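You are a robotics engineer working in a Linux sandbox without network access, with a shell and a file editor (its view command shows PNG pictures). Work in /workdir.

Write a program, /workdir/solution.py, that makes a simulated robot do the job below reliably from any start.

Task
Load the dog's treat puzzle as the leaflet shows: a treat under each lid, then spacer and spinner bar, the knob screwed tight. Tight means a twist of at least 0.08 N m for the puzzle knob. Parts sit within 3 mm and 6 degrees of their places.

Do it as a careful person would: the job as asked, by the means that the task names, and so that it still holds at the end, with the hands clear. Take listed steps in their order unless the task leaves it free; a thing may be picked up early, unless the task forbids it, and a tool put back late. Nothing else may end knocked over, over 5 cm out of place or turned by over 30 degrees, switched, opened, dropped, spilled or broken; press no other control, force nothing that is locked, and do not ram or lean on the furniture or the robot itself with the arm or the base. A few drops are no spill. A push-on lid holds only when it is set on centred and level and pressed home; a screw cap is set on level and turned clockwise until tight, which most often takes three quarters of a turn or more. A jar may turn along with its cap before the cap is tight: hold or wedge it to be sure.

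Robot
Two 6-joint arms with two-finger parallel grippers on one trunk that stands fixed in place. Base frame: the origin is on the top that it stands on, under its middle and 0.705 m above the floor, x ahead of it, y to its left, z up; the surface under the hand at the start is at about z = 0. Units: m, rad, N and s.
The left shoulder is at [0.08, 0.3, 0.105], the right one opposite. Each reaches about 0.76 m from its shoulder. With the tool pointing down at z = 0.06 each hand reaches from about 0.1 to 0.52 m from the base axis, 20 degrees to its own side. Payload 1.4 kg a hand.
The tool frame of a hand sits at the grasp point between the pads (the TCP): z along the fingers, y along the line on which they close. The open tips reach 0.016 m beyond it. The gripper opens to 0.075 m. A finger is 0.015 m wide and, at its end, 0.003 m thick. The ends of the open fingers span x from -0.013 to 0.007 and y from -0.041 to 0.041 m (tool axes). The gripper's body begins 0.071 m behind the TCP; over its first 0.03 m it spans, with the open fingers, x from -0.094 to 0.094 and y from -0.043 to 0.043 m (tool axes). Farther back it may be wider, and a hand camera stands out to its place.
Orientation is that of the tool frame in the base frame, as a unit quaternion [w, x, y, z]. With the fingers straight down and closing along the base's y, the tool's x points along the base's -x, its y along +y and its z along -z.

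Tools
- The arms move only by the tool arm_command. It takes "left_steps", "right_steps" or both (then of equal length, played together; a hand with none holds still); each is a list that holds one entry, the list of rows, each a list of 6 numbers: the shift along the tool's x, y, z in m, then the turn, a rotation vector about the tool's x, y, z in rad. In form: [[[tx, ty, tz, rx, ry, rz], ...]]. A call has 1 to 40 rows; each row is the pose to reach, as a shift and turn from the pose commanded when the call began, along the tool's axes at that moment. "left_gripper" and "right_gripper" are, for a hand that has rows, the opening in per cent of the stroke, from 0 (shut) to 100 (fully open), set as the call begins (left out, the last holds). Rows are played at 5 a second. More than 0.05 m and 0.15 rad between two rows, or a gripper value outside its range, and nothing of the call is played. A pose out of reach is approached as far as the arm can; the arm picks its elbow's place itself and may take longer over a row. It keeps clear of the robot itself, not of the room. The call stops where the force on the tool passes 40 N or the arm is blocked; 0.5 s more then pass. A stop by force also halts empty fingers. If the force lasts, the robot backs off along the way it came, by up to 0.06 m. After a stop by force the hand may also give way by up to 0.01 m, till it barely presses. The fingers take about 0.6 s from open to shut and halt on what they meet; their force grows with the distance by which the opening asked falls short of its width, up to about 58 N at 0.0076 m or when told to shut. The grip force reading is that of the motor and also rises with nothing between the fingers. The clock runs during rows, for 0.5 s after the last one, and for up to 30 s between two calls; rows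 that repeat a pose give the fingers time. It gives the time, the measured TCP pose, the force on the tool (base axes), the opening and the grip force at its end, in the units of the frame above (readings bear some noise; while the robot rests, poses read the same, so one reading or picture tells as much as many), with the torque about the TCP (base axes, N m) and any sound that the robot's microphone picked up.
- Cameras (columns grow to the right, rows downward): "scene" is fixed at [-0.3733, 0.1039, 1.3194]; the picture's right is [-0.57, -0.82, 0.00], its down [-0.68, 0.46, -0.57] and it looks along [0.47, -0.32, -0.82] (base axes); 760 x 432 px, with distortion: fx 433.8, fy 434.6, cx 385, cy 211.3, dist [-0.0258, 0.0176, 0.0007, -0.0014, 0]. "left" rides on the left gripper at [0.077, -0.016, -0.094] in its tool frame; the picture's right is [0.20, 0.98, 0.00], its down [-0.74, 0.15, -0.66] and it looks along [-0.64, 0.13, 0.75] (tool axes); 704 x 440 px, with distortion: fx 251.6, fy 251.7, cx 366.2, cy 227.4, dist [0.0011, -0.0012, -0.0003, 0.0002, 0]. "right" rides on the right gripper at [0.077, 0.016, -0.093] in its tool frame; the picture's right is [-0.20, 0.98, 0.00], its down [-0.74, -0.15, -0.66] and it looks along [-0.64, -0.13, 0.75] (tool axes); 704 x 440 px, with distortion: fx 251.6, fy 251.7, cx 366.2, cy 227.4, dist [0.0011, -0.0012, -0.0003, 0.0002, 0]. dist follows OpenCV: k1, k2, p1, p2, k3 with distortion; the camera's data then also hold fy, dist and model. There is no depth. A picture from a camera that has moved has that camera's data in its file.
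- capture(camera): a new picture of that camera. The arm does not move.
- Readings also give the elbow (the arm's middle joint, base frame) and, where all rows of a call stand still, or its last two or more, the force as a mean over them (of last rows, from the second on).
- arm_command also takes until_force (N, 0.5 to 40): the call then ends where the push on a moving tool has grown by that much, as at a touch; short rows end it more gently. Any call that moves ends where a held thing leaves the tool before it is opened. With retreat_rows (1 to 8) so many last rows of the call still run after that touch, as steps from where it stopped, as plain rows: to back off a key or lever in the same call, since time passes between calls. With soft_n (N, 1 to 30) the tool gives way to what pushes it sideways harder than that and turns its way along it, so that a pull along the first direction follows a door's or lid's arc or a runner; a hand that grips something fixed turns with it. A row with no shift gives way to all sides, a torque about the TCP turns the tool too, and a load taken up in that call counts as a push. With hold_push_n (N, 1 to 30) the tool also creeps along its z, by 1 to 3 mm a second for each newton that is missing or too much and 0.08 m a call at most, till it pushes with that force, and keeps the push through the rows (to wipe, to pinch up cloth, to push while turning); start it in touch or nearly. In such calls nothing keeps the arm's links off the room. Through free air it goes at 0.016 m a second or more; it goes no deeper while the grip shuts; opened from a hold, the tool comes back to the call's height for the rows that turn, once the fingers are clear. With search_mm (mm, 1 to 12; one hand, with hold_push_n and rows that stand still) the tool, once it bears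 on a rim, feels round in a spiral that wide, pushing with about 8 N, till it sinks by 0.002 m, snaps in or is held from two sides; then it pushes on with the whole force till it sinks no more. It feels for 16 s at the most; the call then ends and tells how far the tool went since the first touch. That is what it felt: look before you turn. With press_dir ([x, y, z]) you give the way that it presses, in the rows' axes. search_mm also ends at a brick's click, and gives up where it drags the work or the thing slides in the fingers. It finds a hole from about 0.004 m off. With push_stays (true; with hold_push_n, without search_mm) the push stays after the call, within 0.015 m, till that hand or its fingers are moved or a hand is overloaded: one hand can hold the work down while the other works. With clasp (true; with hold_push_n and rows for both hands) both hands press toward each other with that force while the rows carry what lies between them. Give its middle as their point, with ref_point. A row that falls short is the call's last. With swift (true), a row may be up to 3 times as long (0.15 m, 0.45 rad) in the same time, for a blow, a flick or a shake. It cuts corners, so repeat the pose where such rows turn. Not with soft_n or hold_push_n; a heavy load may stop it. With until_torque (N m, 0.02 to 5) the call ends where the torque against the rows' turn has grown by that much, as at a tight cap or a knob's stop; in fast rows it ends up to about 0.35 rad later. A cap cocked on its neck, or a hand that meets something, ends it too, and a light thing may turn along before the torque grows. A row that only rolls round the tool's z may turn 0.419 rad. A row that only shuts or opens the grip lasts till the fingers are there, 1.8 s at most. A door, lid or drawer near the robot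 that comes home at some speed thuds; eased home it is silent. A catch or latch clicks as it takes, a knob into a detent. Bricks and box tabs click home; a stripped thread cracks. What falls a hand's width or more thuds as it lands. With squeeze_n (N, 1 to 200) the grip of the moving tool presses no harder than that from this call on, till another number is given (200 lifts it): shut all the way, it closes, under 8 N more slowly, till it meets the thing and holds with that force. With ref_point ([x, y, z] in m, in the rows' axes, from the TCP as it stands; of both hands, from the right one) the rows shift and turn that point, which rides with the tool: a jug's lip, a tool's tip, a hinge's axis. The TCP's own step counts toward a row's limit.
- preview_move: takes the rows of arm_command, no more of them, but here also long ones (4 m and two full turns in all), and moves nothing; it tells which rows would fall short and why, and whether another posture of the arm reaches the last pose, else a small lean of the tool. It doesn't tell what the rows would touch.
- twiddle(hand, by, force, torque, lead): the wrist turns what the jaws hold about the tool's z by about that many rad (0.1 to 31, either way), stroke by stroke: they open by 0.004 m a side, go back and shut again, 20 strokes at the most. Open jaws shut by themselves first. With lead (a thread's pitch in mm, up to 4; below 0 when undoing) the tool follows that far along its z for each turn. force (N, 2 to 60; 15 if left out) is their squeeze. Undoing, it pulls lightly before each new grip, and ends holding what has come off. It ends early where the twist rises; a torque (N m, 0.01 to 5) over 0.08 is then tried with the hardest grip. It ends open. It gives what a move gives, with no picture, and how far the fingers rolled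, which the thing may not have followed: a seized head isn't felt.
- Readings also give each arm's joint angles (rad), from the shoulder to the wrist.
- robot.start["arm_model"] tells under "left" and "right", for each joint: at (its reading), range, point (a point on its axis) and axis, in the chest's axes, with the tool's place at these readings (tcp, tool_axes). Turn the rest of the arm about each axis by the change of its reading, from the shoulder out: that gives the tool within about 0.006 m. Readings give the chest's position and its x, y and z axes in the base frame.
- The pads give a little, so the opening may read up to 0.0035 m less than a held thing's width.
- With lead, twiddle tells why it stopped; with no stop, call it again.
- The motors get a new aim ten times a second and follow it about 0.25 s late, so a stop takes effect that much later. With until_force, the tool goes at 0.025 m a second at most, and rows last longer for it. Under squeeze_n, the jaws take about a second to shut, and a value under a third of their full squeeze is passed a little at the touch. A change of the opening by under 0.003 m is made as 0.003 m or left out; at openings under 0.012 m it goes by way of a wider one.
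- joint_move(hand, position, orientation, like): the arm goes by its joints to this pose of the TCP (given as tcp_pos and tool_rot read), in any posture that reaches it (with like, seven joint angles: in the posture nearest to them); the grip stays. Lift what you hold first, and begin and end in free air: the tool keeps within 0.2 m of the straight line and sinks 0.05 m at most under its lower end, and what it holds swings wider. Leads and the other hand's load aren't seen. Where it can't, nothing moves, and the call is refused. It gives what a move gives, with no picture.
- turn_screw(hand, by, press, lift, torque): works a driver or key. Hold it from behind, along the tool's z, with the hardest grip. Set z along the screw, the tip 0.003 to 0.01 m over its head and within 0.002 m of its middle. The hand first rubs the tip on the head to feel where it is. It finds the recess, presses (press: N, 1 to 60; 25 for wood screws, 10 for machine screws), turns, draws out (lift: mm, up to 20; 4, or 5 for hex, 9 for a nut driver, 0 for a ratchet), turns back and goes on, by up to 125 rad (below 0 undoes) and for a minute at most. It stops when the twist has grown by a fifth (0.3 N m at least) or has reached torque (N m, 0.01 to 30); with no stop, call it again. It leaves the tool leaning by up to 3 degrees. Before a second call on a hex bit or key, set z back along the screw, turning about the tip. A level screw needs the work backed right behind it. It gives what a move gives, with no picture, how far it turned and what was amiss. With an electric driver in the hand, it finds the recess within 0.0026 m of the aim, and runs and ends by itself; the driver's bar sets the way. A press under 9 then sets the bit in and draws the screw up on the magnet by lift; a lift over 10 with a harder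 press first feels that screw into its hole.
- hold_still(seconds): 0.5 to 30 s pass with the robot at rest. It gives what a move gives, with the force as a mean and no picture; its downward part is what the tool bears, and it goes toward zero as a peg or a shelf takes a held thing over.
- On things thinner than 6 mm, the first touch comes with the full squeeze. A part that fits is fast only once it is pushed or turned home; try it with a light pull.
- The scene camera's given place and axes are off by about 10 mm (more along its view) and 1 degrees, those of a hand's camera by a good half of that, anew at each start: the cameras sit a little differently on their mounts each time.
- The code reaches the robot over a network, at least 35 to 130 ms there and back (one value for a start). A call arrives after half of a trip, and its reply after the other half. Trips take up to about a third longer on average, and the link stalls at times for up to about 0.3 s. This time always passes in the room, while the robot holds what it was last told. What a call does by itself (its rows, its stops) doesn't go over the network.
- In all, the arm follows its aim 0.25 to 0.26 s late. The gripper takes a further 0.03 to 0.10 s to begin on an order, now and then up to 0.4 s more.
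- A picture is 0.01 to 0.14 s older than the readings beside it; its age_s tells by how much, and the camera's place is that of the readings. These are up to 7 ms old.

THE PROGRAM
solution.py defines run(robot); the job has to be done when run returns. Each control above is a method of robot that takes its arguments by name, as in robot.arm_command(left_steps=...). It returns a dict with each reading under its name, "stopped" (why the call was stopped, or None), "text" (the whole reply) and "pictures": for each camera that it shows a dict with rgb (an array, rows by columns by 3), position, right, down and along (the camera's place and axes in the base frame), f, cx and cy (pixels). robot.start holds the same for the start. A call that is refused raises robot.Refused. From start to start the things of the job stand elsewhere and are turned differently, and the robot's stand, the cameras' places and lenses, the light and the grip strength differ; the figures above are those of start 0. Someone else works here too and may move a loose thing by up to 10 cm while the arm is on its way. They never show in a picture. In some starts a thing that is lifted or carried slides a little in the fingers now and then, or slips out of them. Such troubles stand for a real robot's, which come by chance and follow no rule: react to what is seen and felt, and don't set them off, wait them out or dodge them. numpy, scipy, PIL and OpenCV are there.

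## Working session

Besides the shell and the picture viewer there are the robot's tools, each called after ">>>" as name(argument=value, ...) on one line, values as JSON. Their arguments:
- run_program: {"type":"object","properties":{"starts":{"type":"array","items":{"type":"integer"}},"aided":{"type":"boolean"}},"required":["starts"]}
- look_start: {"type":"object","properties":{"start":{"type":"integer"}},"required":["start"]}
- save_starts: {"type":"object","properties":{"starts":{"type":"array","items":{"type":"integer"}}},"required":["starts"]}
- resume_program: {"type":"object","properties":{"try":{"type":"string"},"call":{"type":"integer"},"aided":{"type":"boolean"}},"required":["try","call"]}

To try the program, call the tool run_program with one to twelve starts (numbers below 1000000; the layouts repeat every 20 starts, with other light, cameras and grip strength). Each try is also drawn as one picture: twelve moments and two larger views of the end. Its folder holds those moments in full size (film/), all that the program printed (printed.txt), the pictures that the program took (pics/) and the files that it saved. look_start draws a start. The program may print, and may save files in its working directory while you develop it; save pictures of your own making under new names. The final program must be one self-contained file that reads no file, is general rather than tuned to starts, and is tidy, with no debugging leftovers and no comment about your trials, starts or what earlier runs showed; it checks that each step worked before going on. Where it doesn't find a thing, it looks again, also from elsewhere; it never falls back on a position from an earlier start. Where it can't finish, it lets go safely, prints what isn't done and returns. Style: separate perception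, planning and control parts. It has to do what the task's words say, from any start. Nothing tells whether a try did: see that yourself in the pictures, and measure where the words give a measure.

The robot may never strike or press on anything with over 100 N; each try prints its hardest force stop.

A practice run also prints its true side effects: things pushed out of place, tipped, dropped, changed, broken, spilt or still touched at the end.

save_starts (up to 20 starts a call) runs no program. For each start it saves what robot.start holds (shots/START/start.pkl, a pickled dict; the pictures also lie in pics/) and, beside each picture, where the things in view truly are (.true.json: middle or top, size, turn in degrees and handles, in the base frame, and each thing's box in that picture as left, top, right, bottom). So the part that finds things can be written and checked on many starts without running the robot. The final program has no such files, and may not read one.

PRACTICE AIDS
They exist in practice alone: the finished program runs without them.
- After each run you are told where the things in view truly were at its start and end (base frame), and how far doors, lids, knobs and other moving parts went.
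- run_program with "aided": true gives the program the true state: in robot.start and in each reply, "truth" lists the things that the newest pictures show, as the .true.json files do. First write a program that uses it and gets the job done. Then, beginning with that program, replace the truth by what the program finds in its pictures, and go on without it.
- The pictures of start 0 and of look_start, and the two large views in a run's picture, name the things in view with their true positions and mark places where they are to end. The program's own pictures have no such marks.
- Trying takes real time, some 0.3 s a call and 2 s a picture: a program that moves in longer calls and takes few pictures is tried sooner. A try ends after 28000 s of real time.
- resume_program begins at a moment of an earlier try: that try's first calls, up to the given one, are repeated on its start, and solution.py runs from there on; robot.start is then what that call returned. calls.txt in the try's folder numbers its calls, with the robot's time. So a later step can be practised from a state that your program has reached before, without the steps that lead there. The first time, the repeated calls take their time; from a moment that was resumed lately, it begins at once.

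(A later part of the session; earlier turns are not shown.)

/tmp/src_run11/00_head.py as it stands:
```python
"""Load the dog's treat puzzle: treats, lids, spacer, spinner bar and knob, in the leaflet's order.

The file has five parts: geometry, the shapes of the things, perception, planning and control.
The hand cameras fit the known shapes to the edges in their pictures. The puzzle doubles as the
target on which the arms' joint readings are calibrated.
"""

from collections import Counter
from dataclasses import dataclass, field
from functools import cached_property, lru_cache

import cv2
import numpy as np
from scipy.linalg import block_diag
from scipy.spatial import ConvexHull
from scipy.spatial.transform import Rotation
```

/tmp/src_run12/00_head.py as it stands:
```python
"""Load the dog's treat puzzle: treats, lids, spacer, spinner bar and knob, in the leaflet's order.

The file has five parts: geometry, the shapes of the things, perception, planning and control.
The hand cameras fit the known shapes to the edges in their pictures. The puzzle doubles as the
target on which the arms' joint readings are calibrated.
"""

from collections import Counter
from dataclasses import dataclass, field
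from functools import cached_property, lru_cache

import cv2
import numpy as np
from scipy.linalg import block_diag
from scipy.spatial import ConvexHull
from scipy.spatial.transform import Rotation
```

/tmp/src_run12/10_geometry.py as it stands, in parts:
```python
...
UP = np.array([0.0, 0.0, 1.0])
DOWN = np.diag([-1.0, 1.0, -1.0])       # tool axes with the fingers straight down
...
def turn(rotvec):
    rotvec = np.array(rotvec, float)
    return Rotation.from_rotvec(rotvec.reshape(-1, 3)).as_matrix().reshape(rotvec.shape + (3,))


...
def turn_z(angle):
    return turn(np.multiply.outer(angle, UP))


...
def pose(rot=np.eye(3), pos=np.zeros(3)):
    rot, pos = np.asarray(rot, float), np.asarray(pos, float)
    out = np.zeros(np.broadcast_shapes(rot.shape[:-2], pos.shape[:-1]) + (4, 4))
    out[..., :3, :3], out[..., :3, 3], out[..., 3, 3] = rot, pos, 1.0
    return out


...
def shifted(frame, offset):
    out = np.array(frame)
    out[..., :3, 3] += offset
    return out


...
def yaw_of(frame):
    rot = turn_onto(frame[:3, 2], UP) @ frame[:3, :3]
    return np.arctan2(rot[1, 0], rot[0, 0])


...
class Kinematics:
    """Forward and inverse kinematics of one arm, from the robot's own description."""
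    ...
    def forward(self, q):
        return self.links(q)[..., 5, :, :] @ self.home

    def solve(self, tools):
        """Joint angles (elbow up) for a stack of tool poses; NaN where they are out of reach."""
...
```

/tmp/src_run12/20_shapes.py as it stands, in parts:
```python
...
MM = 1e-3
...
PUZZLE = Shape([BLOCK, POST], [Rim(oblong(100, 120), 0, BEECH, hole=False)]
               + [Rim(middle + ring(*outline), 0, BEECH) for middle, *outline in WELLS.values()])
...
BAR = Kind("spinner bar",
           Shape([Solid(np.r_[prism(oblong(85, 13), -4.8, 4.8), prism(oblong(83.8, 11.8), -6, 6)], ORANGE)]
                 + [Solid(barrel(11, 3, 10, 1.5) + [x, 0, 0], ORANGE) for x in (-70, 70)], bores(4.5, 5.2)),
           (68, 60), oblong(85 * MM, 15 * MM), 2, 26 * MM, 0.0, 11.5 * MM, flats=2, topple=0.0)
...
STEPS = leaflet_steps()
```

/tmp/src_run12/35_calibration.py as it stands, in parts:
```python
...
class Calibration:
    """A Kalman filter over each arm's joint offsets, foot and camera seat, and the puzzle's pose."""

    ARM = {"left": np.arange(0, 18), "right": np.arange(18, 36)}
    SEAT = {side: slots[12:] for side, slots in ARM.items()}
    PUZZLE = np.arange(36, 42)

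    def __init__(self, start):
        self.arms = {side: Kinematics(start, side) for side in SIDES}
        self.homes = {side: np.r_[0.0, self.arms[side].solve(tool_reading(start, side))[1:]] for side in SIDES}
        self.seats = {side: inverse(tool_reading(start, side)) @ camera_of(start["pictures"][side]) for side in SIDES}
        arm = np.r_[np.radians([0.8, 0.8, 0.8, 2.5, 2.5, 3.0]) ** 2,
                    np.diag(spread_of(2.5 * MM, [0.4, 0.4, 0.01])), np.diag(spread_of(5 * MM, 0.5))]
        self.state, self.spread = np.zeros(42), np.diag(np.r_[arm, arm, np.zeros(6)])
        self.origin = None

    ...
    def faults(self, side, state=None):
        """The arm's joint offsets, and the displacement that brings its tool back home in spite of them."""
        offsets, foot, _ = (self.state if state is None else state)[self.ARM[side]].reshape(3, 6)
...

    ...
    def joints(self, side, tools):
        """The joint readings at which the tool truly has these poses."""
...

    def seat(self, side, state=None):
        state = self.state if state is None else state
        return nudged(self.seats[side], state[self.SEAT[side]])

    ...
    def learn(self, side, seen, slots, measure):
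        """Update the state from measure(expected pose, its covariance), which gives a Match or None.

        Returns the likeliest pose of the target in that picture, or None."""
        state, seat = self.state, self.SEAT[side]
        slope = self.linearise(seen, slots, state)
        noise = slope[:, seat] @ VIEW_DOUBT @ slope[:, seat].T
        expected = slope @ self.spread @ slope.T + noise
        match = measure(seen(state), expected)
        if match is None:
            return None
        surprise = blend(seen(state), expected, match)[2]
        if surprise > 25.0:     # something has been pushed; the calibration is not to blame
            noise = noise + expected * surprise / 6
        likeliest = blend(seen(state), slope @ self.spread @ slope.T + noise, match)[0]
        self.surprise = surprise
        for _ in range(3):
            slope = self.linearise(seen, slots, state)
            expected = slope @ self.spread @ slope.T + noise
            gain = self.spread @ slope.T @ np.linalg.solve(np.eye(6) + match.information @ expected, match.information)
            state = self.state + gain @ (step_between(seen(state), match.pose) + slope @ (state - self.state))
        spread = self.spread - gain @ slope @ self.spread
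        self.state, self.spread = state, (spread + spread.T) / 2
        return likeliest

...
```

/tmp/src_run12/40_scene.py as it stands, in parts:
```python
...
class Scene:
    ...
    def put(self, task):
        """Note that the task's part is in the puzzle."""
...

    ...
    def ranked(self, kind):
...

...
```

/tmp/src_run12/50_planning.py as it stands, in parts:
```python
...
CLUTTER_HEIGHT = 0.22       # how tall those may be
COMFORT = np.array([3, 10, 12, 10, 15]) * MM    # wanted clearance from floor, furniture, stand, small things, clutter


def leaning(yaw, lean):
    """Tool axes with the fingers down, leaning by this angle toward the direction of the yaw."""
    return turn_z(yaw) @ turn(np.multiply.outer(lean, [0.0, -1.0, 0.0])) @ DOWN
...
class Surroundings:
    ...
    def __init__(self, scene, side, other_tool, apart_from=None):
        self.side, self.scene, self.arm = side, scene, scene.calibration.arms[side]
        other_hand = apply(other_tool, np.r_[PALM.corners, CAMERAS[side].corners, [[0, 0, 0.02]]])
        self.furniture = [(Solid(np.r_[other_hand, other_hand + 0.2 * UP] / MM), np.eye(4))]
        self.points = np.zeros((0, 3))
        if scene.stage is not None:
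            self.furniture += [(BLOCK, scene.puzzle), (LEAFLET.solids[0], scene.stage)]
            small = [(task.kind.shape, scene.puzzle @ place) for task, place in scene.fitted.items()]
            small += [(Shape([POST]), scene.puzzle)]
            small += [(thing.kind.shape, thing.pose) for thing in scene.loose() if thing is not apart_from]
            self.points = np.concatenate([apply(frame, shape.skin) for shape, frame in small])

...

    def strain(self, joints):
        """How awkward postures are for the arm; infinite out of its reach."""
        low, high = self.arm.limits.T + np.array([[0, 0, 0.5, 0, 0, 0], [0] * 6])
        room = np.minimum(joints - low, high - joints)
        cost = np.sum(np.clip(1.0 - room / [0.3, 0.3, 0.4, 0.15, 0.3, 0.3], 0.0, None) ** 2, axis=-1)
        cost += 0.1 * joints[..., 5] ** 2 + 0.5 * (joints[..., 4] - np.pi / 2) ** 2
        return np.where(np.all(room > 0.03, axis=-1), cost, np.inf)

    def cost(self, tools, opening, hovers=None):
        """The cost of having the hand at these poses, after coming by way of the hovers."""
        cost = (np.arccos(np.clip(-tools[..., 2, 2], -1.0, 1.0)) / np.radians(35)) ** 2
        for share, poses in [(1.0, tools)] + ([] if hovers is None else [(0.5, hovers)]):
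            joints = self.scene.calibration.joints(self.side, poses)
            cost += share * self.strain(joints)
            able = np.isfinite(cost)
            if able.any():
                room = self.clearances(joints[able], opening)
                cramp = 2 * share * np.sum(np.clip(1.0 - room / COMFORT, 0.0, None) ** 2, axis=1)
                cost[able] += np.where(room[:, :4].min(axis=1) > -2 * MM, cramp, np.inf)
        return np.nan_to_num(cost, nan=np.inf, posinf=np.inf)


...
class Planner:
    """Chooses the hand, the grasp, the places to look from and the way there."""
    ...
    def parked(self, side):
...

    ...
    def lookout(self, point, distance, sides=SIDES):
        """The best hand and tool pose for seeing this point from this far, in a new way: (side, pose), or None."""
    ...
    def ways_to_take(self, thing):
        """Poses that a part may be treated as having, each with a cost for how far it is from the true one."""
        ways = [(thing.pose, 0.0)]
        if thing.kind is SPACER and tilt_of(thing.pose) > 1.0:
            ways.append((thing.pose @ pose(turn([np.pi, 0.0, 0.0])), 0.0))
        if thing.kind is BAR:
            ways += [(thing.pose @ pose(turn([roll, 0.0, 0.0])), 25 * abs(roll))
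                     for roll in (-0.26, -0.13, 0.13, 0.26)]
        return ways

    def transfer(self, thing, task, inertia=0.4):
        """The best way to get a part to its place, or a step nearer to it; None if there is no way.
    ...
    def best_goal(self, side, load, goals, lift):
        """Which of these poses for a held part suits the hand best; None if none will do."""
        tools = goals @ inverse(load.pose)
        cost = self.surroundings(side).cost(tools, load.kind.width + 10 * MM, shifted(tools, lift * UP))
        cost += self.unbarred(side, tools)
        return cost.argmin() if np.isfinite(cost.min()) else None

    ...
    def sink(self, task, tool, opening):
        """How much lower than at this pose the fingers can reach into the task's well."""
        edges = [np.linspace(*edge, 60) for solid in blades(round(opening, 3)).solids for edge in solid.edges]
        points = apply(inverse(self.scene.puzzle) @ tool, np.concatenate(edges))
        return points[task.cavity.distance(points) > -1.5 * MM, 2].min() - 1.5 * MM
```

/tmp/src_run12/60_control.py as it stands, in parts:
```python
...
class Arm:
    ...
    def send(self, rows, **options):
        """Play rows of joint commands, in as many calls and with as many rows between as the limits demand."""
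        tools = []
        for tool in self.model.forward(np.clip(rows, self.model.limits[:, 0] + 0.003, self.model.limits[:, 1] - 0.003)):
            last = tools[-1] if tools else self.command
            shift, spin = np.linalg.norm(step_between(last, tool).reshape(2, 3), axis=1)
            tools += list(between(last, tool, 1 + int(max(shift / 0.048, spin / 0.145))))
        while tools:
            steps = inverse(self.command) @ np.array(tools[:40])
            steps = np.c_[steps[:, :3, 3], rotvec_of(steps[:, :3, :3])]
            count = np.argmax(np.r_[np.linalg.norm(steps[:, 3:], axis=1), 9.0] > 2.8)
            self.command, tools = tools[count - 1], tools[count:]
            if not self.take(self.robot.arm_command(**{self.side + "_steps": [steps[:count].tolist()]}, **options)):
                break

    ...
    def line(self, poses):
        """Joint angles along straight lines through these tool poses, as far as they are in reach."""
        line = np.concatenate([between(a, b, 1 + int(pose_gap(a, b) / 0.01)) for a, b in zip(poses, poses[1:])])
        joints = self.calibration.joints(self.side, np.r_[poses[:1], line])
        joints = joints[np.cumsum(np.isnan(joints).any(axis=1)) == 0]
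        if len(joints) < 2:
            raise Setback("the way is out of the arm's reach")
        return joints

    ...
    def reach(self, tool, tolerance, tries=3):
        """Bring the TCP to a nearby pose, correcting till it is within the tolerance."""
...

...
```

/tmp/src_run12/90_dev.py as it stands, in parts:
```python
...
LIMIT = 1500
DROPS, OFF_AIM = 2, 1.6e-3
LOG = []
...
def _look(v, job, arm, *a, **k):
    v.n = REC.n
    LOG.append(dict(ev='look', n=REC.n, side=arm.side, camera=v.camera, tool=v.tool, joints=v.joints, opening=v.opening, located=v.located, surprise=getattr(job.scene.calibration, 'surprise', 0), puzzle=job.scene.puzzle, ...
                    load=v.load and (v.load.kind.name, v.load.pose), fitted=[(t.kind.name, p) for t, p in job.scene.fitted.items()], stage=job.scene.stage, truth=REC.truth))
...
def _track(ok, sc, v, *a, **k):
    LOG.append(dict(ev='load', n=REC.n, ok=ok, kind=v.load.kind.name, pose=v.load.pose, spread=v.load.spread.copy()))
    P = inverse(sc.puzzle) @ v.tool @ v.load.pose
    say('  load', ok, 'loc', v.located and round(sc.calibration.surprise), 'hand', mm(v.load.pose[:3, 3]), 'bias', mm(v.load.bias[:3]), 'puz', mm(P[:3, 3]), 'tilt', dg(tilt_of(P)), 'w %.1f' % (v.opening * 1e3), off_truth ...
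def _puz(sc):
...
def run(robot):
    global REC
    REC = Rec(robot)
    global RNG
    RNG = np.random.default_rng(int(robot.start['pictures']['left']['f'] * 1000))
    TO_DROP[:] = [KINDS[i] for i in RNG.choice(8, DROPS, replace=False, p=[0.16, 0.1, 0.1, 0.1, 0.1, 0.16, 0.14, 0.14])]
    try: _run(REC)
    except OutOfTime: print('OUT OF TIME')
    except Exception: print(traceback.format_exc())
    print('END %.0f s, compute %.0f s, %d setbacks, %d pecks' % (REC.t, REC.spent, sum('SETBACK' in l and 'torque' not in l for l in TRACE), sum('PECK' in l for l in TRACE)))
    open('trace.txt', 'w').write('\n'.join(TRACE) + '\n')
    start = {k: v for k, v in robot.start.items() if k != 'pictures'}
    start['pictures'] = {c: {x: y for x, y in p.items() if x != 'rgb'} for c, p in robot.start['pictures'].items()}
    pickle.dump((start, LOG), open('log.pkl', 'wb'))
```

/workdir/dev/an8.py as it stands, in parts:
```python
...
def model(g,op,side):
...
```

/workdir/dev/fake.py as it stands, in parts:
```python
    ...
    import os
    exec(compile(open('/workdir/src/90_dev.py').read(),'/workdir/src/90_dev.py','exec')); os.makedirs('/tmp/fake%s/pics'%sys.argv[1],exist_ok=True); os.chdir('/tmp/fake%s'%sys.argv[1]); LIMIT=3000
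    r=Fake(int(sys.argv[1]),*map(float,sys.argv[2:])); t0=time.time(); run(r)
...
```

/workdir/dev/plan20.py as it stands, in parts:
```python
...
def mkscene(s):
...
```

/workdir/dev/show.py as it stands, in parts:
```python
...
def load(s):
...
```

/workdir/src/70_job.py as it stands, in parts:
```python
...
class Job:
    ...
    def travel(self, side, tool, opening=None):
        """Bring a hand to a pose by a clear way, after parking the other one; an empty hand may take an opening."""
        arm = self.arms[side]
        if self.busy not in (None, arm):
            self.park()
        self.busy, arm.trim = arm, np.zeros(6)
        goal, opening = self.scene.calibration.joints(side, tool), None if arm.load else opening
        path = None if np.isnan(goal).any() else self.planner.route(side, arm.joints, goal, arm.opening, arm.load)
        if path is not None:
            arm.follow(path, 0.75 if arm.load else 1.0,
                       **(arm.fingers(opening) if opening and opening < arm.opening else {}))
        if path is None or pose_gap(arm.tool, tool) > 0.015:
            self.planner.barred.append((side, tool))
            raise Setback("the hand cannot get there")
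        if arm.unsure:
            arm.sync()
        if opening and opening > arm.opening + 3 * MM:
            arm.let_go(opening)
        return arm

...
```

```bash
cd /workdir && python3 - <<'E'
import re
def sub(f, a, b):
    s = open('src/' + f).read(); assert s.count(a) == 1, (f, a, s.count(a)); open('src/' + f, 'w').write(s.replace(a, b))
sub('35_calibration.py', '''    def seat(self, side, state=None):''', '''    def limits(self, side):
        """The lowest and highest joint readings that keep each joint, with its offset, off its end stops."""
        (low, high), offsets = self.arms[side].limits.T, self.faults(side)[0]
        return np.maximum(low, low - self.END_PLAY - offsets), np.minimum(high, high + self.END_PLAY - offsets)

    def seat(self, side, state=None):''')
sub('35_calibration.py', '''    PUZZLE = np.arange(36, 42)
''', '''    PUZZLE = np.arange(36, 42)
    END_PLAY = 0.03     # rad from the end of a joint's range to its stop
''')
sub('35_calibration.py', '''        self.surprise = surprise
''', '')
sub('50_planning.py', '''    def strain(self, joints):
        """How awkward postures are for the arm; infinite out of its reach."""
        low, high = self.arm.limits.T + np.array([[0, 0, 0.5, 0, 0, 0], [0] * 6])
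        room = np.minimum(joints - low, high - joints)
        cost = np.sum(np.clip(1.0 - room / [0.3, 0.3, 0.4, 0.15, 0.3, 0.3], 0.0, None) ** 2, axis=-1)
        cost += 0.1 * joints[..., 5] ** 2 + 0.5 * (joints[..., 4] - np.pi / 2) ** 2
        return np.where(np.all(room > 0.03, axis=-1), cost, np.inf)

    def cost(self, tools, opening, hovers=None):''', '''    def strain(self, joints, spare=SPARE):
        """How awkward postures are for the arm; infinite unless each joint has this much of its range to spare."""
        low, high = self.scene.calibration.limits(self.side)
        room = np.minimum(joints - low - [0.0, 0.0, LEAST_BEND, 0.0, 0.0, 0.0], high - joints)
        cost = np.sum(np.clip(1.0 - room / EASE, 0.0, None) ** 2, axis=-1)
        cost += 0.1 * joints[..., 5] ** 2 + 0.5 * (joints[..., 4] - np.pi / 2) ** 2
        return np.where(np.all(room > spare * EASE, axis=-1), cost, np.inf)

    def cost(self, tools, opening, hovers=None, spare=SPARE):''')
sub('50_planning.py', 'cost += share * self.strain(joints)', 'cost += share * self.strain(joints, spare)')
sub('50_planning.py', '''# wanted clearance from floor, furniture, stand, small things, clutter
''', '''# wanted clearance from floor, furniture, stand, small things, clutter
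EASE = np.array([0.3, 0.3, 0.5, 0.15, 0.3, 0.3])    # wanted distance of each joint from its limits
SPARE = 0.2                 # the share of that which a plan must leave
LEAST_BEND = 0.58           # of the elbow; a straighter arm follows its commands badly
''')
sub('50_planning.py', 'infinite unless each joint has this much of its range to spare', 'infinite unless each joint keeps the spare share of its ease')
sub('50_planning.py', 'load.kind.width + 10 * MM, shifted(tools, lift * UP))', 'load.kind.width + 10 * MM, shifted(tools, lift * UP), 0.0)')
sub('50_planning.py', '> -1.5 * MM, 2].min() - 1.5 * MM', '> -4 * MM, 2].min() - 3 * MM')
sub('50_planning.py', "self.side, self.scene, self.arm = side, scene, scene.calibration.arms[side]", "self.side, self.scene, self.arm = side, scene, scene.calibration.arms[side]")
sub('60_control.py', '''        tools = []
        for tool in self.model.forward(np.clip(rows, self.model.limits[:, 0] + 0.003, self.model.limits[:, 1] - 0.003)):''', '''        tools, (low, high) = [], self.calibration.limits(self.side)
        for tool in self.model.forward(np.clip(rows, low + 0.003, high - 0.003)):''')
s = open('src/90_dev.py').read()
s = s.replace("DROPS, OFF_AIM = 2, 1.6e-3", "DROPS, OFF_AIM = 0, 0").replace("int(robot.start['pictures']['left']['f'] * 1000)", "int(robot.start['pictures']['scene']['f'] * 1000 + 1e4 * robot.start['left_tcp_pos'][0])")
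s = s.replace("surprise=getattr(job.scene.calibration, 'surprise', 0), ", "state=job.scene.calibration.state, ").replace("v.located and round(sc.calibration.surprise)", "int(v.located)")
open('src/90_dev.py', 'w').write(s)
E
grep -n "surprise" src/90_dev.py dev/*.py | head; cat dev/plan20.py | head -50
```

```text
from lib import *
def truth_things(s):
    return json.load(open('/workdir/dev/layouts.json'))[str(s%20)]
def truth_pose(t,boards,rng):
    k=BYNAME[t['name']]; c=np.array(t['centre'],float); yaw=np.radians(t['yaw']); R=turn_z(yaw)
    if k is BAR: c[2]-=.002
    if t['tilt']>0 and not (k is TREAT and t['tilt']>80):
        b=min(boards,key=lambda b:gap_xy(b,c)); d=c[:2]-b[:2]; e=np.abs(d)-[.17,.1225]; i=np.argmax(e); out=np.zeros(3); out[i]=np.sign(d[i])
        if k is SPACER: out=turn_z(rng.uniform(0,6.28))[:,0]
        R=turn(np.cross(UP,out)*np.radians(t['tilt']))@R
    return pose(R,c)
def layout(s,seed=0):
    tr=truth_things(s); rng=np.random.default_rng(seed+s)
    P=[t for t in tr if t['name']=='treat puzzle'][0]['centre']; puzzle=pose(pos=[P[0],P[1],.036]); boards=[np.array([P[0]+.06,P[1]+y,0]) for y in(.345,-.345)]
    return puzzle,boards,[(BYNAME[t['name']],truth_pose(t,boards,rng)) for t in tr if t['name'] in BYNAME]
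def mkscene(s):
    puzzle,boards,things=layout(s); sc=Scene(start_of(s)); sc.calibration.place_puzzle(puzzle); sc.stage=sc.puzzle
    F=sc.floor; on=np.any([np.all(abs(F.points[...,:2]-b[:2])<[.17,.1225],-1) for b in boards],0)
    F.votes[...,0]=1; F.votes[...,1]=~on; F.votes[...,2]=on
    for k,T in things: sc.candidates.append(Thing(k,T,np.eye(6)*1e-6,T,0.8))
    return sc
if __name__=='__main__':
  for s in map(int,sys.argv[1:]) if sys.argv[1:] else range(20):
    sc=mkscene(s); pl=Planner(sc,lambda side:pl.parked(side)); out=[]; t0=time.time()
    for task in STEPS:
        k=task.kind
        if not sc.ranked(k): out.append(k.name[:3]+':none'); continue
        th=sc.ranked(k)[0]; txt=k.name[:3]+':'
        if pl.lookout(th.place,.18) is None: txt+='NOLOOK'
        for _ in range(3):
            tf=pl.transfer(th,task)
            if tf is None: txt+='FAIL'+str(th.place); break
            q=sc.calibration.joints(tf.side,tf.tool)
            txt+='%s%.1f(%d)'%(tf.side[0],tf.cost,np.degrees(np.arccos(min(1,-tf.tool[2,2]))))
            if tf.level is None: break
            txt+='>(%.2f,%.2f,t%d)'%(*tf.goal[:2,3],np.degrees(tilt_of(tf.goal))); th.pose=pose(turn_z(yaw_of(tf.goal)),np.r_[tf.goal[:2,3],tf.level+k.foot])
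        out.append(txt); sc.candidates.remove(th); sc.put(task)
    out.append('stroke '+' '.join('%s%d/%.1f'%(side[0],len(st[0]),st[1]) for side in SIDES for st in [pl.stroke(side,sc.puzzle@task.place)]))
    bar=sc.puzzle@STEPS[9].place; sp=pl.spin(bar@pose(turn_z(.3)),bar); out.append('spin %s'%(sp and sp[0]))
    print(s,'%.1fs'%(time.time()-t0),' '.join(out))
```

```bash
cd /workdir && python3 - <<'E'
s=open('dev/plan20.py').read()
s=s.replace("    F=sc.floor;","    if os.environ.get('J4'): sc.calibration.state[[3,21]]=float(os.environ['J4'])\n    F=sc.floor;")
open('dev/plan20.py','w').write(s)
E
cd dev; (J4=-0.11 timeout 560 python3 plan20.py > /tmp/p_m.txt 2>&1 &) ; J4=0.11 timeout 560 python3 plan20.py > /tmp/p_p.txt 2>&1; sleep 5; for f in /tmp/p_m.txt /tmp/p_p.txt; do echo $f; grep -c . $f; sed 's/\[[^]]*\]//g' $f | awk '{o=$1; for(i=3;i<=NF;i++) if ($i ~ /FAIL|NOLOOK|kno:|^[lr][0-9]+\//) o=o" "$i; print o, $NF}' | sed 's/>([^)]*)/>/g' | paste - - ; grep -o '>' $f | wc -l; done
python3 - <<'E'
import pickle, glob, numpy as np
exec(''.join(open('/workdir/src/'+f).read() for f in ['00_head.py','10_geometry.py']))
O=[]
for d in sorted(glob.glob('/workdir/runs/01[12]_*')):
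    st, LOG = pickle.load(open(d+'/log.pkl','rb'))
    for side in ('left','right'):
        K=Kinematics(st,side)
        o=[K.solve(e['tool'])-e['joints'] for e in LOG if e['ev']=='look' and e['side']==side and e['located']]
        if o: O.append(np.nanmedian(o,axis=0))
O=np.array(O); print(len(O), O.std(0).round(3), O.min(0).round(3), O.max(0).round(3))
E
```

```text
/tmp/p_m.txt
20
0 kno:r3.3(12)>r0.4(0) l19/inf r15/3.5 right	1 kno:r8.5(30)>r0.9(0) l19/inf r5/10.5 left
2 kno:r1.0(0) l19/inf r5/10.5 left	3 kno:r5.0(29)>r0.2(0) l19/inf r15/3.5 right
4 kno:r8.6(20)>r1.2(0) l19/inf r5/10.5 left	5 kno:r4.4(23)>r0.2(0) l19/inf r15/3.5 right
6 spi:FAIL kno:r4.0(23)>r0.3(0) l19/inf r15/3.5 right	7 kno:r4.1(17)>r0.9(0) l19/inf r5/10.5 left
8 kno:r0.7(0) l19/inf r15/3.5 right	9 kno:r3.4(18)>r0.2(0) l19/inf r15/3.5 right
10 kno:r7.9(21)>r0.2(0) l19/inf r15/3.5 left	11 kno:r4.8(17)>r1.2(0) l19/inf r5/10.5 left
12 kno:r4.1(23)>r0.4(0) l19/inf r15/3.5 left	13 kno:r3.3(0)>l0.4(0) l15/3.5 r19/inf left
14 kno:r4.1(11)>r0.9(0) l19/inf r5/10.5 left	15 kno:none l19/inf r15/3.5 left
16 kno:r3.3(18)>r0.2(0) l19/inf r15/3.5 left	17 kno:r4.1(17)>r0.9(0) l19/inf r5/10.5 left
18 kno:r0.9(0) l19/inf r5/10.5 left	19 kno:r4.5(18)>r1.2(0) l19/inf r5/10.5 left
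41
/tmp/p_p.txt
20
0 kno:r0.2(0) l19/inf r15/3.5 right	1 kno:r7.1(25)>r0.1(0) l2/25.6 r14/3.7 left
2 kno:r0.1(0) l2/25.7 r14/3.7 left	3 kno:r4.1(23)>r0.0(0) l19/inf r15/3.5 right
4 kno:r7.3(20)>r0.1(0) l2/25.7 r14/3.7 left	5 kno:r3.7(17)>r0.0(0) l19/inf r15/3.5 right
6 kno:r3.4(17)>r0.0(0) l19/inf r15/3.5 right	7 kno:r0.4(0) l2/25.7 r14/3.7 left
8 kno:r0.0(0) l19/inf r15/3.5 right	9 kno:r0.6(0) l19/inf r15/3.5 right
10 kno:r7.6(21)>r0.0(0) l19/inf r15/3.5 left	11 kno:r0.8(0) l2/25.7 r14/3.7 left
12 kno:r3.2(17)>r0.0(0) l19/inf r15/3.5 right	13 kno:r2.9(0)>l0.0(0) l15/3.5 r1/50.6 left
14 kno:r0.4(0) l2/25.7 r14/3.7 left	15 kno:none l19/inf r15/3.4 left
16 kno:r0.4(0) l19/inf r15/3.5 left	17 kno:r0.5(0) l2/25.7 r14/3.7 left
18 kno:r0.1(0) l2/25.7 r14/3.7 left	19 kno:r0.7(0) l2/25.7 r14/3.7 left
30
48 [0.02  0.035 0.042 0.05  0.025 0.046] [-0.026 -0.072 -0.1   -0.137 -0.032 -0.083] [0.057 0.074 0.112 0.098 0.068 0.104]
```

```bash
cd /workdir && cat > /tmp/sub.py <<'E'
def sub(f, a, b):
    p = '/workdir/src/' + f
    s = open(p).read(); assert s.count(a) == 1, (f, a, s.count(a)); open(p, 'w').write(s.replace(a, b))
E
python3 - <<'E'
import sys; sys.path.insert(0,'/tmp')
from sub import sub
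sub('35_calibration.py', '''    def seat(self, side, state=None):''', '''    def nearest_joints(self, side, tools):
        """Like joints; but where the wrist cannot bend down far enough, the tool leans outward about its TCP."""
        joints, top = self.joints(side, tools), self.limits(side)[1][3] - 0.015
        for _ in range(3):
            pitch_axis = turn_z(np.nan_to_num(joints[..., 0]) * self.arms[side].axes[0, 2]) @ [0.0, 1.0, 0.0]
            excess = np.nan_to_num(np.maximum(joints[..., 3:4] - top, 0.0))
            tools = pose(turn(-0.8 * excess * pitch_axis) @ tools[..., :3, :3], tools[..., :3, 3])
            joints = self.joints(side, tools)
        return joints

    def seat(self, side, state=None):''')
sub('50_planning.py', '''        room = np.minimum(joints - low - [0.0, 0.0, LEAST_BEND, 0.0, 0.0, 0.0], high - joints)
        cost = np.sum(np.clip(1.0 - room / EASE, 0.0, None) ** 2, axis=-1)
''', '''        room = np.minimum(joints - low - [0.0, 0.0, LEAST_BEND, 0.0, 0.0, 0.0], high - joints) / EASE
        cost = np.sum(np.maximum(1.0 - room, 0.0) ** 2 + 25.0 * np.maximum(SPARE - room, 0.0) ** 2, axis=-1)
''')
sub('50_planning.py', 'np.all(room > spare * EASE, axis=-1)', 'np.all(room > spare - [0.0, 0.0, 0.0, WRIST_GIVE, 0.0, 0.0], axis=-1)' if 0 else 'np.all(room + GIVE > spare, axis=-1)')
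sub('50_planning.py', '''LEAST_BEND = 0.58''', '''GIVE = np.array([0.0, 0.0, 0.0, 0.7, 0.0, 0.0])     # the share that can be made up by leaning the tool
LEAST_BEND = 0.58''')
sub('60_control.py', 'joints = self.calibration.joints(self.side, np.r_[poses[:1], line])', 'joints = self.calibration.nearest_joints(self.side, np.r_[poses[:1], line])')
sub('70_job.py', 'goal, opening = self.scene.calibration.joints(side, tool), None', 'goal, opening = self.scene.calibration.nearest_joints(side, tool), None')
E
cd dev; cat > /tmp/t.py <<'E'
import sys; sys.path.insert(0,'/workdir/dev')
from plan20 import *
sc=mkscene(1); c=sc.calibration; print(c.arms['right'].axes)
c.state[[3,21]]=-0.137
T=pose(turn_z(np.radians(np.arange(-150,150,30)))@DOWN,[0.317,-0.06,0.125])
q0=c.joints('right',T); q=c.nearest_joints('right',T); t=c.tool('right',q)
print(q0[:,3],q[:,3],q[:,5],np.abs(t[:,:3,3]-T[:,:3,3]).max(),np.degrees(np.arccos(-t[:,2,2])),sep='\n'); print(c.nearest_joints('right',T[0]), c.nearest_joints('right',shifted(T[0],[1,0,0])))
E
python3 /tmp/t.py; (J4=-0.137 timeout 560 python3 plan20.py > /tmp/p_m.txt 2>&1 &) ; J4=0.0 timeout 560 python3 plan20.py > /tmp/p_p.txt 2>&1; sleep 15; for f in /tmp/p_m.txt /tmp/p_p.txt; do echo $f; grep -c . $f; sed 's/\[[^]]*\]//g' $f | awk '{o=$1; for(i=3;i<=NF;i++) if ($i ~ /FAIL|NOLOOK|kno:|^[lr][0-9]+\/[0-9]/) o=o" "$i; print o, $NF}' | sed 's/>([^)]*)/>/g' | paste - - - ; grep -o '>' $f | wc -l; done
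```

```text
[[ 0.  0.  1.]
 [-0.  1. -0.]
 [-0.  1. -0.]
 [-0.  1. -0.]
 [-1. -0. -0.]
 [ 0.  0. -1.]]
[1.46 1.47 1.48 1.51 1.55 1.6  1.62 1.62 1.58 1.54]
[1.46 1.47 1.48 1.51 1.52 1.51 1.5  1.5  1.51 1.52]
[-2.95  2.74  2.16  1.62  1.11  0.62  0.15 -0.32 -0.8  -1.29]
3.1194928056435534e-05
[0.   0.   0.   0.   1.54 3.49 4.64 4.37 2.83 0.79]
[ 0.71  0.23  1.58  1.46  1.57 -2.95] [0.17  nan  nan  nan 1.57 2.79]
/tmp/p_m.txt
20
0 kno:r3.6(12)>r0.6(0) r15/3.6 left	1 kno:r9.5(30)>r1.8(0) r15/5.6 left	2 kno:r1.9(0) r15/5.6 left
3 kno:r5.4(35)>r0.5(0) r15/3.5 right	4 kno:r9.6(20)>r2.1(0) r15/6.0 left	5 kno:r4.7(29)>r0.5(0) r15/3.5 right
6 spi:FAIL kno:r4.3(23)>r0.6(0) r15/3.6 right	7 kno:r5.0(17)>r1.8(0) r15/5.7 left	8 kno:r1.0(0) r15/3.6 left
9 kno:r3.7(18)>r0.4(0) r15/3.5 right	10 kno:r8.2(21)>r0.4(0) r15/3.5 left	11 kno:r5.7(23)>r2.1(0) r15/6.0 left
12 kno:r4.4(23)>r0.7(0) r15/3.6 left	13 kno:r3.7(0)>l0.8(0) l15/3.7 left	14 kno:r5.0(17)>r1.8(0) r15/5.6 left
15 kno:none r15/3.6 left	16 kno:r3.5(18)>r0.3(0) r15/3.5 left	17 kno:r5.1(17)>r1.8(0) r15/5.6 left
18 kno:r1.9(0) r15/5.7 left	19 kno:r5.2(18)>r2.0(0) r15/5.9 left	
41
/tmp/p_p.txt
20
0 kno:r0.3(0) r15/3.5 right	1 kno:r7.3(25)>r0.2(0) l3/20.0 r15/3.5 left	2 kno:r0.2(0) l3/19.9 r15/3.5 left
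3 kno:r4.3(29)>r0.0(0) r15/3.5 right	4 kno:r7.4(20)>r0.2(0) l3/20.0 r15/3.5 left	5 kno:r3.8(23)>r0.0(0) r15/3.5 right
6 kno:r3.7(17)>r0.0(0) r15/3.5 right	7 kno:r0.8(0) l3/20.0 r15/3.5 left	8 kno:r0.0(0) r15/3.5 right
9 kno:r1.0(0) r15/3.5 right	10 kno:r7.6(21)>r0.0(0) r15/3.5 left	11 kno:r3.4(17)>r0.2(0) l3/20.0 r15/3.5 left
12 kno:r3.5(17)>r0.0(0) r15/3.5 right	13 kno:r2.9(0)>l0.0(0) l15/3.5 r3/22.3 left	14 kno:r1.2(0) l3/20.0 r15/3.5 left
15 kno:none r15/3.4 left	16 kno:r0.6(0) r15/3.5 left	17 kno:r1.1(0) l3/20.0 r15/3.5 left
18 kno:r0.2(0) l3/20.0 r15/3.5 left	19 kno:r3.2(11)>r0.2(0) l3/19.9 r15/3.5 left	
31
```

```bash
cd /workdir/dev; cat > /tmp/t.py <<'E'
import sys; sys.path.insert(0,'/workdir/dev')
from plan20 import *
for s in range(20):
  out=[]
  for j4 in (0,-0.11):
    sc=mkscene(s); c=sc.calibration; c.state[[3,21]]=j4
    pl=Planner(sc,lambda side:pl.parked(side)); 
    if not sc.ranked(BAR): continue
    th=sc.ranked(BAR)[0]
    for t in STEPS[:9]: sc.put(t)
    tf=pl.transfer(th,STEPS[9])
    out.append('None' if tf is None else '%s %.1f lean %.0f %s %s'%(tf.side[0],tf.cost,np.degrees(np.arccos(-tf.tool[2,2])),'relay' if tf.level is not None else '',c.joints(tf.side,tf.tool)[[2,3,4,5]]))
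  print(s,th.place,'%.0f'%np.degrees(yaw_of(th.pose)),' | '.join(out))
E
python3 /tmp/t.py
```

```text
0 [0.46 0.31 0.02] 108 l 6.6 lean 12 relay [ 1.25  1.27  1.75 -1.1 ] | l 9.2 lean 13 relay [ 1.26  1.26  1.8  -1.07]
1 [0.47 0.39 0.02] 122 l 2.3 lean 12  [1.39 1.21 1.77 1.91] | l 5.9 lean 0 relay [ 1.11  1.34  1.57 -1.13]
2 [0.52 0.36 0.02] -79 l 1.9 lean 12  [1.09 1.27 1.78 1.62] | l 8.5 lean 10 relay [ 1.1   1.23  1.7  -1.37]
3 [0.54 0.05 0.02] 144 l 6.6 lean 24 relay [ 0.9   0.91  1.51 -0.15] | l 7.9 lean 30 relay [ 0.95  0.87  1.48 -0.16]
4 [0.54 0.22 0.02] -13 l 4.5 lean 30  [ 1.56  0.52  1.54 -0.05] | l 4.6 lean 30  [ 1.4   0.67  1.54 -0.06]
5 [0.54 0.14 0.02] -106 l 8.2 lean 10 relay [0.96 1.17 1.46 1.49] | l 12.6 lean 16 relay [1.04 1.1  1.44 1.48]
6 [0.55 0.07 0.02] 69 l 13.2 lean 16 relay [1.02 1.   1.45 1.52] | None
7 [0.54 0.34 0.02] -75 l 3.8 lean 18  [ 0.97  1.27  1.26 -1.42] | l 8.4 lean 14 relay [1.11 1.18 1.36 1.59]
8 [0.49 0.24 0.02] -112 l 3.9 lean 0 relay [1.21 1.2  1.57 1.23] | l 4.3 lean 6 relay [ 1.23  1.26  1.67 -1.69]
9 [0.53 0.17 0.02] 167 l 5.0 lean 12 relay [0.87 1.15 1.58 0.04] | l 5.4 lean 18 relay [0.9  1.12 1.58 0.02]
10 [0.45 0.21 0.02] 85 l 3.3 lean 24  [ 1.57  1.04  1.15 -1.5 ] | l 3.9 lean 0 relay [ 1.34  1.24  1.57 -1.34]
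11 [0.53 0.28 0.02] -99 l 4.6 lean 0 relay [ 1.03  1.27  1.57 -1.59] | l 8.6 lean 10 relay [ 1.11  1.2   1.68 -1.56]
12 [0.52 0.22 0.02] 85 l 4.3 lean 6 relay [1.05 1.26 1.47 1.53] | l 7.9 lean 10 relay [1.11 1.21 1.46 1.52]
13 [0.45 0.46 0.02] 12 l 0.5 lean 6  [ 1.26  1.08  1.55 -0.16] | l 0.8 lean 6  [ 1.06  1.28  1.56 -0.14]
14 [0.54 0.26 0.02] 44 l 9.4 lean 10 relay [1.04 1.11 1.55 0.8 ] | l 11.1 lean 14 relay [0.97 1.18 1.64 0.82]
15 [0.47 0.16 0.02] -94 l 3.8 lean 0 relay [ 1.25  1.18  1.57 -1.22] | l 4.2 lean 6 relay [1.26 1.25 1.47 1.67]
16 [0.46 0.22 0.02] 71 l 3.7 lean 24  [1.52 1.06 1.99 1.51] | l 3.9 lean 0 relay [1.28 1.27 1.57 1.33]
17 [0.53 0.23 0.02] -31 l 3.5 lean 30  [ 1.57  0.55  1.36 -0.38] | l 3.6 lean 30  [ 1.42  0.72  1.35 -0.39]
18 [0.55 0.23 0.02] -20 l 1.9 lean 18  [ 1.11  0.94  1.47 -0.21] | l 2.4 lean 18  [ 0.85  1.16  1.46 -0.21]
19 [0.52 0.25 0.02] 171 l 1.2 lean 12  [ 1.12  1.04  1.56 -0.05] | l 1.6 lean 18  [ 1.14  1.02  1.55 -0.05]
```

```bash
cd /workdir && python3 - <<'E'
import sys; sys.path.insert(0,'/tmp')
from sub import sub
sub('50_planning.py', '''GIVE = np.array([0.0, 0.0, 0.0, 0.7, 0.0, 0.0])     # the share that can be made up by leaning the tool''', '''GIVE = np.array([0.0, 0.0, 0.35, 0.7, 0.0, 0.0])    # by what share of it a joint may overstep that, at a pinch''')
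sub('50_planning.py', 'for roll in (-0.26, -0.13, 0.13, 0.26)]', 'for roll in (-0.36, -0.26, -0.13, 0.13, 0.26, 0.36)]')
E
cd dev; cat > /tmp/t.py <<'E'
import sys; sys.path.insert(0,'/workdir/dev')
from plan20 import *
seed=int(sys.argv[1]); rng=np.random.default_rng(seed); t0=time.time(); n=0; worst=[]
for s in range(20):
    sc=mkscene(s); c=sc.calibration
    for o in (0,18): c.state[o:o+6]=rng.normal(0,[0.02,0.025,0.03,0.06,0.04,0.05])
    pl=Planner(sc,lambda side:pl.parked(side))
    for task in STEPS:
        k=task.kind
        if not sc.ranked(k): continue
        th=sc.ranked(k)[0]; n+=1
        if pl.lookout(th.place,.18) is None: print(s,k.name,'NOLOOK',th.place)
        for i in range(4):
            tf=pl.transfer(th,task)
            if tf is None: print(s,k.name,'FAIL',i,th.place,c.state[[3,21]]); break
            if tf.cost>14: worst.append('%d %s %.0f'%(s,k.name[:5],tf.cost))
            if tf.level is None: break
            th.pose=pose(turn_z(yaw_of(tf.goal)),np.r_[tf.goal[:2,3],tf.level+k.foot])
        else: print(s,k.name,'LOOP')
        sc.candidates.remove(th); sc.put(task)
print(n,'plans',worst,'%.0fs'%(time.time()-t0))
E
(timeout 560 python3 /tmp/t.py 1 > /tmp/o1.txt 2>&1; timeout 300 python3 /tmp/t.py 3 >> /tmp/o1.txt 2>&1) & timeout 560 python3 /tmp/t.py 2;  timeout 300 python3 /tmp/t.py 4; wait; cat /tmp/o1.txt
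```

```text
216 plans [] 203s
216 plans [] 213s
216 plans [] 213s
216 plans [] 213s
```

```bash
cd /workdir && cat src/30_fit.py && awk 'length>120{print FILENAME": "FNR": "length}' src/[0-8]*.py
```

```text
# ----------------------------------------------------------------------------
# Perception: fitting a shape to the edges in a picture
# ----------------------------------------------------------------------------

TONE_WEIGHTS = np.array([0.7, 1.0, 1.0])
EDGE_BIAS = 0.25        # pixels by which all edges of a thing may seem to lie too far out or in


def spread_of(shift, spin):
    """The covariance of a pose from the standard deviations of its shift (m) and turn (degrees)."""
    return np.diag(np.r_[np.broadcast_to(shift, 3), np.radians(np.broadcast_to(spin, 3))] ** 2)


def turned_spread(rot, spread):
    both = np.kron(np.eye(2), rot)
    return both @ spread @ both.T


def camera_of(picture):
    axes = np.c_[picture["right"], picture["down"], picture["along"]]
    return pose(turn(rotvec_of(axes)), picture["position"])


def colour_cast(views):
    """A camera's colour cast, as gains of red, green and blue, from the white things that it has seen."""
    rgb = np.concatenate([cv2.blur(view.rgb, (5, 5))[:320:4, ::4].reshape(-1, 3) for view in views]) + 0.5
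    rgb = rgb[(rgb[:, 1] > 110) & (rgb.max(axis=1) < 245)]
    ticks = np.arange(-0.2, 0.201, 0.01)
    counts = np.histogram2d(*np.log(rgb[:, ::2] / rgb[:, 1:2] / [1.02, 0.965]).T, [np.r_[ticks, 0.21] - 0.005] * 2)[0]
    peaks = cv2.GaussianBlur(counts, (0, 0), 1.0) - cv2.GaussianBlur(counts, (0, 0), 3.0) + 1.0
    usual = np.exp(-0.5 * (ticks / 0.08) ** 2)
    red, blue = np.unravel_index(np.argmax(peaks * np.outer(usual, usual)), peaks.shape)
    return np.exp([ticks[red], 0.0, ticks[blue]])


class View:
    """A picture with its camera's pose."""

    def __init__(self, picture, camera, cast=np.ones(3)):
        self.rgb, self.cast = picture["rgb"], cast
        self.size = np.array(self.rgb.shape[1::-1])
        self.focal = np.array([picture["f"], picture["fy"]])
        self.centre = np.array([picture["cx"], picture["cy"]])
        self.lens = np.array(picture["dist"], float)
        self.camera = camera
        self.screens = []       # (shape, pose) of what may hide things

    @cached_property
    def tones(self):
        """The picture in CIELAB, freed of the camera's cast, and a and b freed of the shading as well."""
        smooth = cv2.GaussianBlur(self.rgb.astype(np.float32) / 255, (0, 0), 0.7)
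        clipped = np.clip((smooth.min(axis=2, keepdims=True) - 0.88) / 0.12, 0.0, 1.0)
        smooth /= self.cast + clipped * (1.0 - self.cast)
        tones = cv2.cvtColor(np.minimum(smooth, 1.0), cv2.COLOR_RGB2Lab)
        tones[..., 1:] *= 100.0 / (np.maximum(tones[..., :1], 15.0) + 16.0)
        return tones

    @property
    def eye(self):
        return self.camera[:3, 3]

    def project(self, points):
        local = (points - self.eye) @ self.camera[:3, :3]
        flat = np.clip(local[..., :2] / np.maximum(local[..., 2:], 1e-3), -3.0, 3.0)
        square = np.minimum(np.sum(flat ** 2, axis=-1, keepdims=True), 4.0)
        k1, k2, p1, p2, _ = self.lens
        flat = flat * (1 + k1 * square + k2 * square ** 2 + 2 * (flat @ [p2, p1])[..., None]) + square * [p2, p1]
        return flat * self.focal + self.centre

    def colours(self, pixels):
        grid = pixels.reshape(len(pixels), -1, 2).astype(np.float32)
        tones = cv2.remap(self.tones, grid, None, cv2.INTER_LINEAR, borderMode=cv2.BORDER_REPLICATE)
        return tones.reshape(pixels.shape[:-1] + (3,))

    def frames(self, pixels, border=4):
        return np.all((pixels > border) & (pixels < self.size - border), axis=-1)

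    def open_pixels(self, own=None):
        """A mask of the pixels that no screen covers, other than this shape."""
        covered = np.zeros(self.size[::-1], np.uint8)
        for shape, frame in self.screens:
            for solid in shape.solids * (shape is not own):
                ends = apply(frame, solid.edges.reshape(-1, 3)).reshape(-1, 2, 3)
                points = np.concatenate(np.linspace(ends[:, 0], ends[:, 1], 9))
                points = points[(points - self.eye) @ self.camera[:3, 2] > 0.02]
                if len(points) > 2:
                    cv2.fillConvexPoly(covered, cv2.convexHull(self.project(points).astype(np.int32)), 1)
        return cv2.dilate(covered, np.ones((5, 5), np.uint8)) == 0

    def shows(self, points, own=None):
        """Which points are in the picture and not hidden, other than by their own shape."""
        seen = self.frames(self.project(points))
        for shape, frame in self.screens:
            if shape is own:
                continue
            eye, local = apply(inverse(frame), [self.eye])[0], apply(inverse(frame), points)
            for solid in shape.solids:
                seen &= ~solid.hides(eye, local, 1.0 * MM)
        return seen


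class Contour:
    """Points along the visible outline of a shape, and how they move in the picture with its pose."""

    def __init__(self, view, shape, frame):
        eye = apply(inverse(frame), [view.eye])[0]
        extent = np.ptp(shape.corners, axis=0).max() / np.linalg.norm(eye)
        spacing = np.clip(extent / 40, 1.5 / view.focal[0], 5.0 / view.focal[0])
        self.pieces = [piece for piece in shape.solids + shape.rims if piece.colour]
        points, along, away, owner = self.sample(eye, spacing, 1.2 / view.focal[0])
        free = np.ones(len(points), bool)
        for solid in shape.solids:
            own = np.array([piece is solid or piece.colour is Lighter for piece in self.pieces])[owner]
            seam = np.array([isinstance(piece, Solid) and piece.colour == solid.colour for piece in self.pieces])[owner]
            free &= own | ~solid.hides(eye, points + seam[:, None] * (points - eye), -0.05 * MM)
        points, owner = apply(frame, points[free]), owner[free]
        along, away = along[free] @ frame[:3, :3].T, away[free] @ frame[:3, :3].T
        seen = view.shows(points, shape)
        self.share = seen.sum() / max(len(seen), 1)
        self.points, self.owner, along, away = points[seen], owner[seen], along[seen], away[seen]

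        across = unit(np.cross(self.points - view.eye, along))
        across *= np.where(np.sum(across * away, axis=1) < 0, -1.0, 1.0)[:, None]
        self.pixels = view.project(self.points)
        self.tangents = unit(view.project(self.points + 1e-4 * along) - self.pixels)
        normals = self.tangents[:, ::-1] * [1, -1]
        gain = np.sum((view.project(self.points + 1e-4 * across) - self.pixels) * normals, axis=1)[:, None] / 1e-4
        self.normals = normals * np.sign(gain)
        self.motion = np.abs(gain) * np.c_[across, np.cross(self.points - frame[:3, 3], across)]

    def sample(self, eye, widest, closest):
        parts = []
        for index, piece in enumerate(self.pieces):
            edges, away = piece.outline(eye)
            length = np.linalg.norm(unit(edges[:, 0] - eye) - unit(edges[:, 1] - eye), axis=1)
            spacing = np.clip(length.sum() / 30, closest, widest) if piece.colour is Lighter else widest
            spots = np.arange(spacing / 2, length.sum(), spacing)
            which = np.searchsorted(np.cumsum(length), spots)
            share = (np.cumsum(length)[which] - spots) / length[which]
            run = edges[which, 0] - edges[which, 1]
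            parts.append((edges[which, 1] + share[:, None] * run, unit(run), away[which], np.full(len(which), index)))
        return [np.concatenate(column) for column in zip(*parts)]

    def edges(self, view, reach):
        """The best few edges across each point, within reach: their offsets (pixels) and merits."""
        steps = np.arange(-np.ceil(reach) - 3.0, np.ceil(reach) + 3.1, 0.5)
        line = self.pixels[:, None] + steps[:, None] * self.normals[:, None]
        before, tones, after = (view.colours(line + k * self.tangents[:, None]) for k in (-1.0, 0.0, 1.0))
        tones = (before + tones + after) / 3
        rise = np.linalg.norm((tones[:, 7:-3] - tones[:, 3:-7]) * TONE_WEIGHTS, axis=2)
        slant = np.linalg.norm((after - before)[:, 6:-6] * TONE_WEIGHTS, axis=2)
        like = np.zeros(tones.shape[:2])
        for index, piece in enumerate(self.pieces):
            like[self.owner == index] = piece.colour.likeness(tones[self.owner == index])
        last, peak, following = rise[:, :-2], rise[:, 1:-1], rise[:, 2:]
        merit = (peak ** 2 / (peak ** 2 + 3.0 ** 2 + 3.0 * slant ** 2) * (peak >= last) * (peak > following)
                 * like[:, 2:-10] * (1.0 - 0.35 * like[:, 11:-1]))
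        offset = steps[6:-6] + 0.25 * (following - last) / np.maximum(2 * peak - last - following, 1e-6)
        best = np.argsort(-merit, axis=1)[:, :4]
        return np.take_along_axis(offset, best, 1).clip(-99, 99), np.take_along_axis(merit, best, 1)


@dataclass
class Match:
    pose: np.ndarray
    information: np.ndarray     # what the picture alone tells about the pose
    support: float = 0.0        # mean merit of the edges that lie on the visible outline
    share: float = 0.0          # how much of the outline is in view
    count: int = 0


def blend(frame, spread, match):
    """A pose and its covariance after taking in a match, and how much the match surprised (chi squared)."""
    weight = np.linalg.solve(np.eye(6) + match.information @ spread, match.information)
    step = step_between(frame, match.pose)
    return nudged(frame, spread @ weight @ step), spread - spread @ weight @ spread, step @ weight @ step


def fit(view, shape, start, spread, rounds=4):
    """The pose near start at which the shape's outline lies best on the picture's edges."""
    rng = np.random.default_rng(0)
    prior = np.zeros((7, 7))
    prior[:6, :6], prior[6, 6] = np.linalg.inv(spread), EDGE_BIAS ** -2
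    frame, search = start, spread
    for _ in range(rounds):
        contour = Contour(view, shape, frame)
        if len(contour.points) < 10:
            return Match(start, np.zeros((6, 6)))
        doubt = np.sqrt(np.quantile(np.sum(contour.motion @ search * contour.motion, axis=1), 0.8))
        offset, merit = contour.edges(view, np.clip(2.5 * doubt, 2.5, 45.0))
        motion = np.c_[contour.motion, np.ones(len(offset))]
        back = np.r_[step_between(frame, start), 0.0]

        def pulls(steps, width):
            return merit * np.exp(-0.5 * ((offset - (steps @ motion.T)[..., None]) / width) ** 2)

        def worth(steps, width):
            return pulls(steps, width).max(axis=2).sum(axis=1) - np.sum((steps - back) @ prior * (steps - back), axis=1)

        steps, widest = np.zeros((1, 7)), np.clip(doubt / 3, 1.0, 5.0)
        if doubt > 2.0:
            drawn = np.c_[rng.normal(size=(300, 6)) @ np.linalg.cholesky(search).T, np.zeros(300)]
            steps = np.r_[steps, drawn[np.argsort(-worth(drawn, widest))[:12]]]
        for width in np.geomspace(widest, max(widest / 4, 0.6), 6):
            pull = pulls(steps, width)
            scale = 1.0 / (pull.sum(axis=2) + 0.25) / width ** 2
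            data = np.swapaxes(motion * (pull.sum(axis=2) * scale)[..., None], 1, 2) @ motion
            wish = ((pull * offset).sum(axis=2) * scale) @ motion + prior @ back
            steps = np.linalg.solve(data + prior, wish[..., None])[..., 0]
        best = np.argmax(worth(steps, width))
        frame, data = nudged(frame, steps[best, :6]), data[best]
        search = np.linalg.inv(np.linalg.inv(search) * 9 + data[:6, :6] * 0.002)
    information = data[:6, :6] - np.outer(data[:6, 6], data[6, :6]) / (data[6, 6] + prior[6, 6])
    support = pulls(steps[best][None], 1.0).max(axis=2).mean()
    return Match(frame, information, support, contour.share, len(offset))
src/50_planning.py: 198: 123
src/50_planning.py: 226: 126
src/50_planning.py: 271: 123
```

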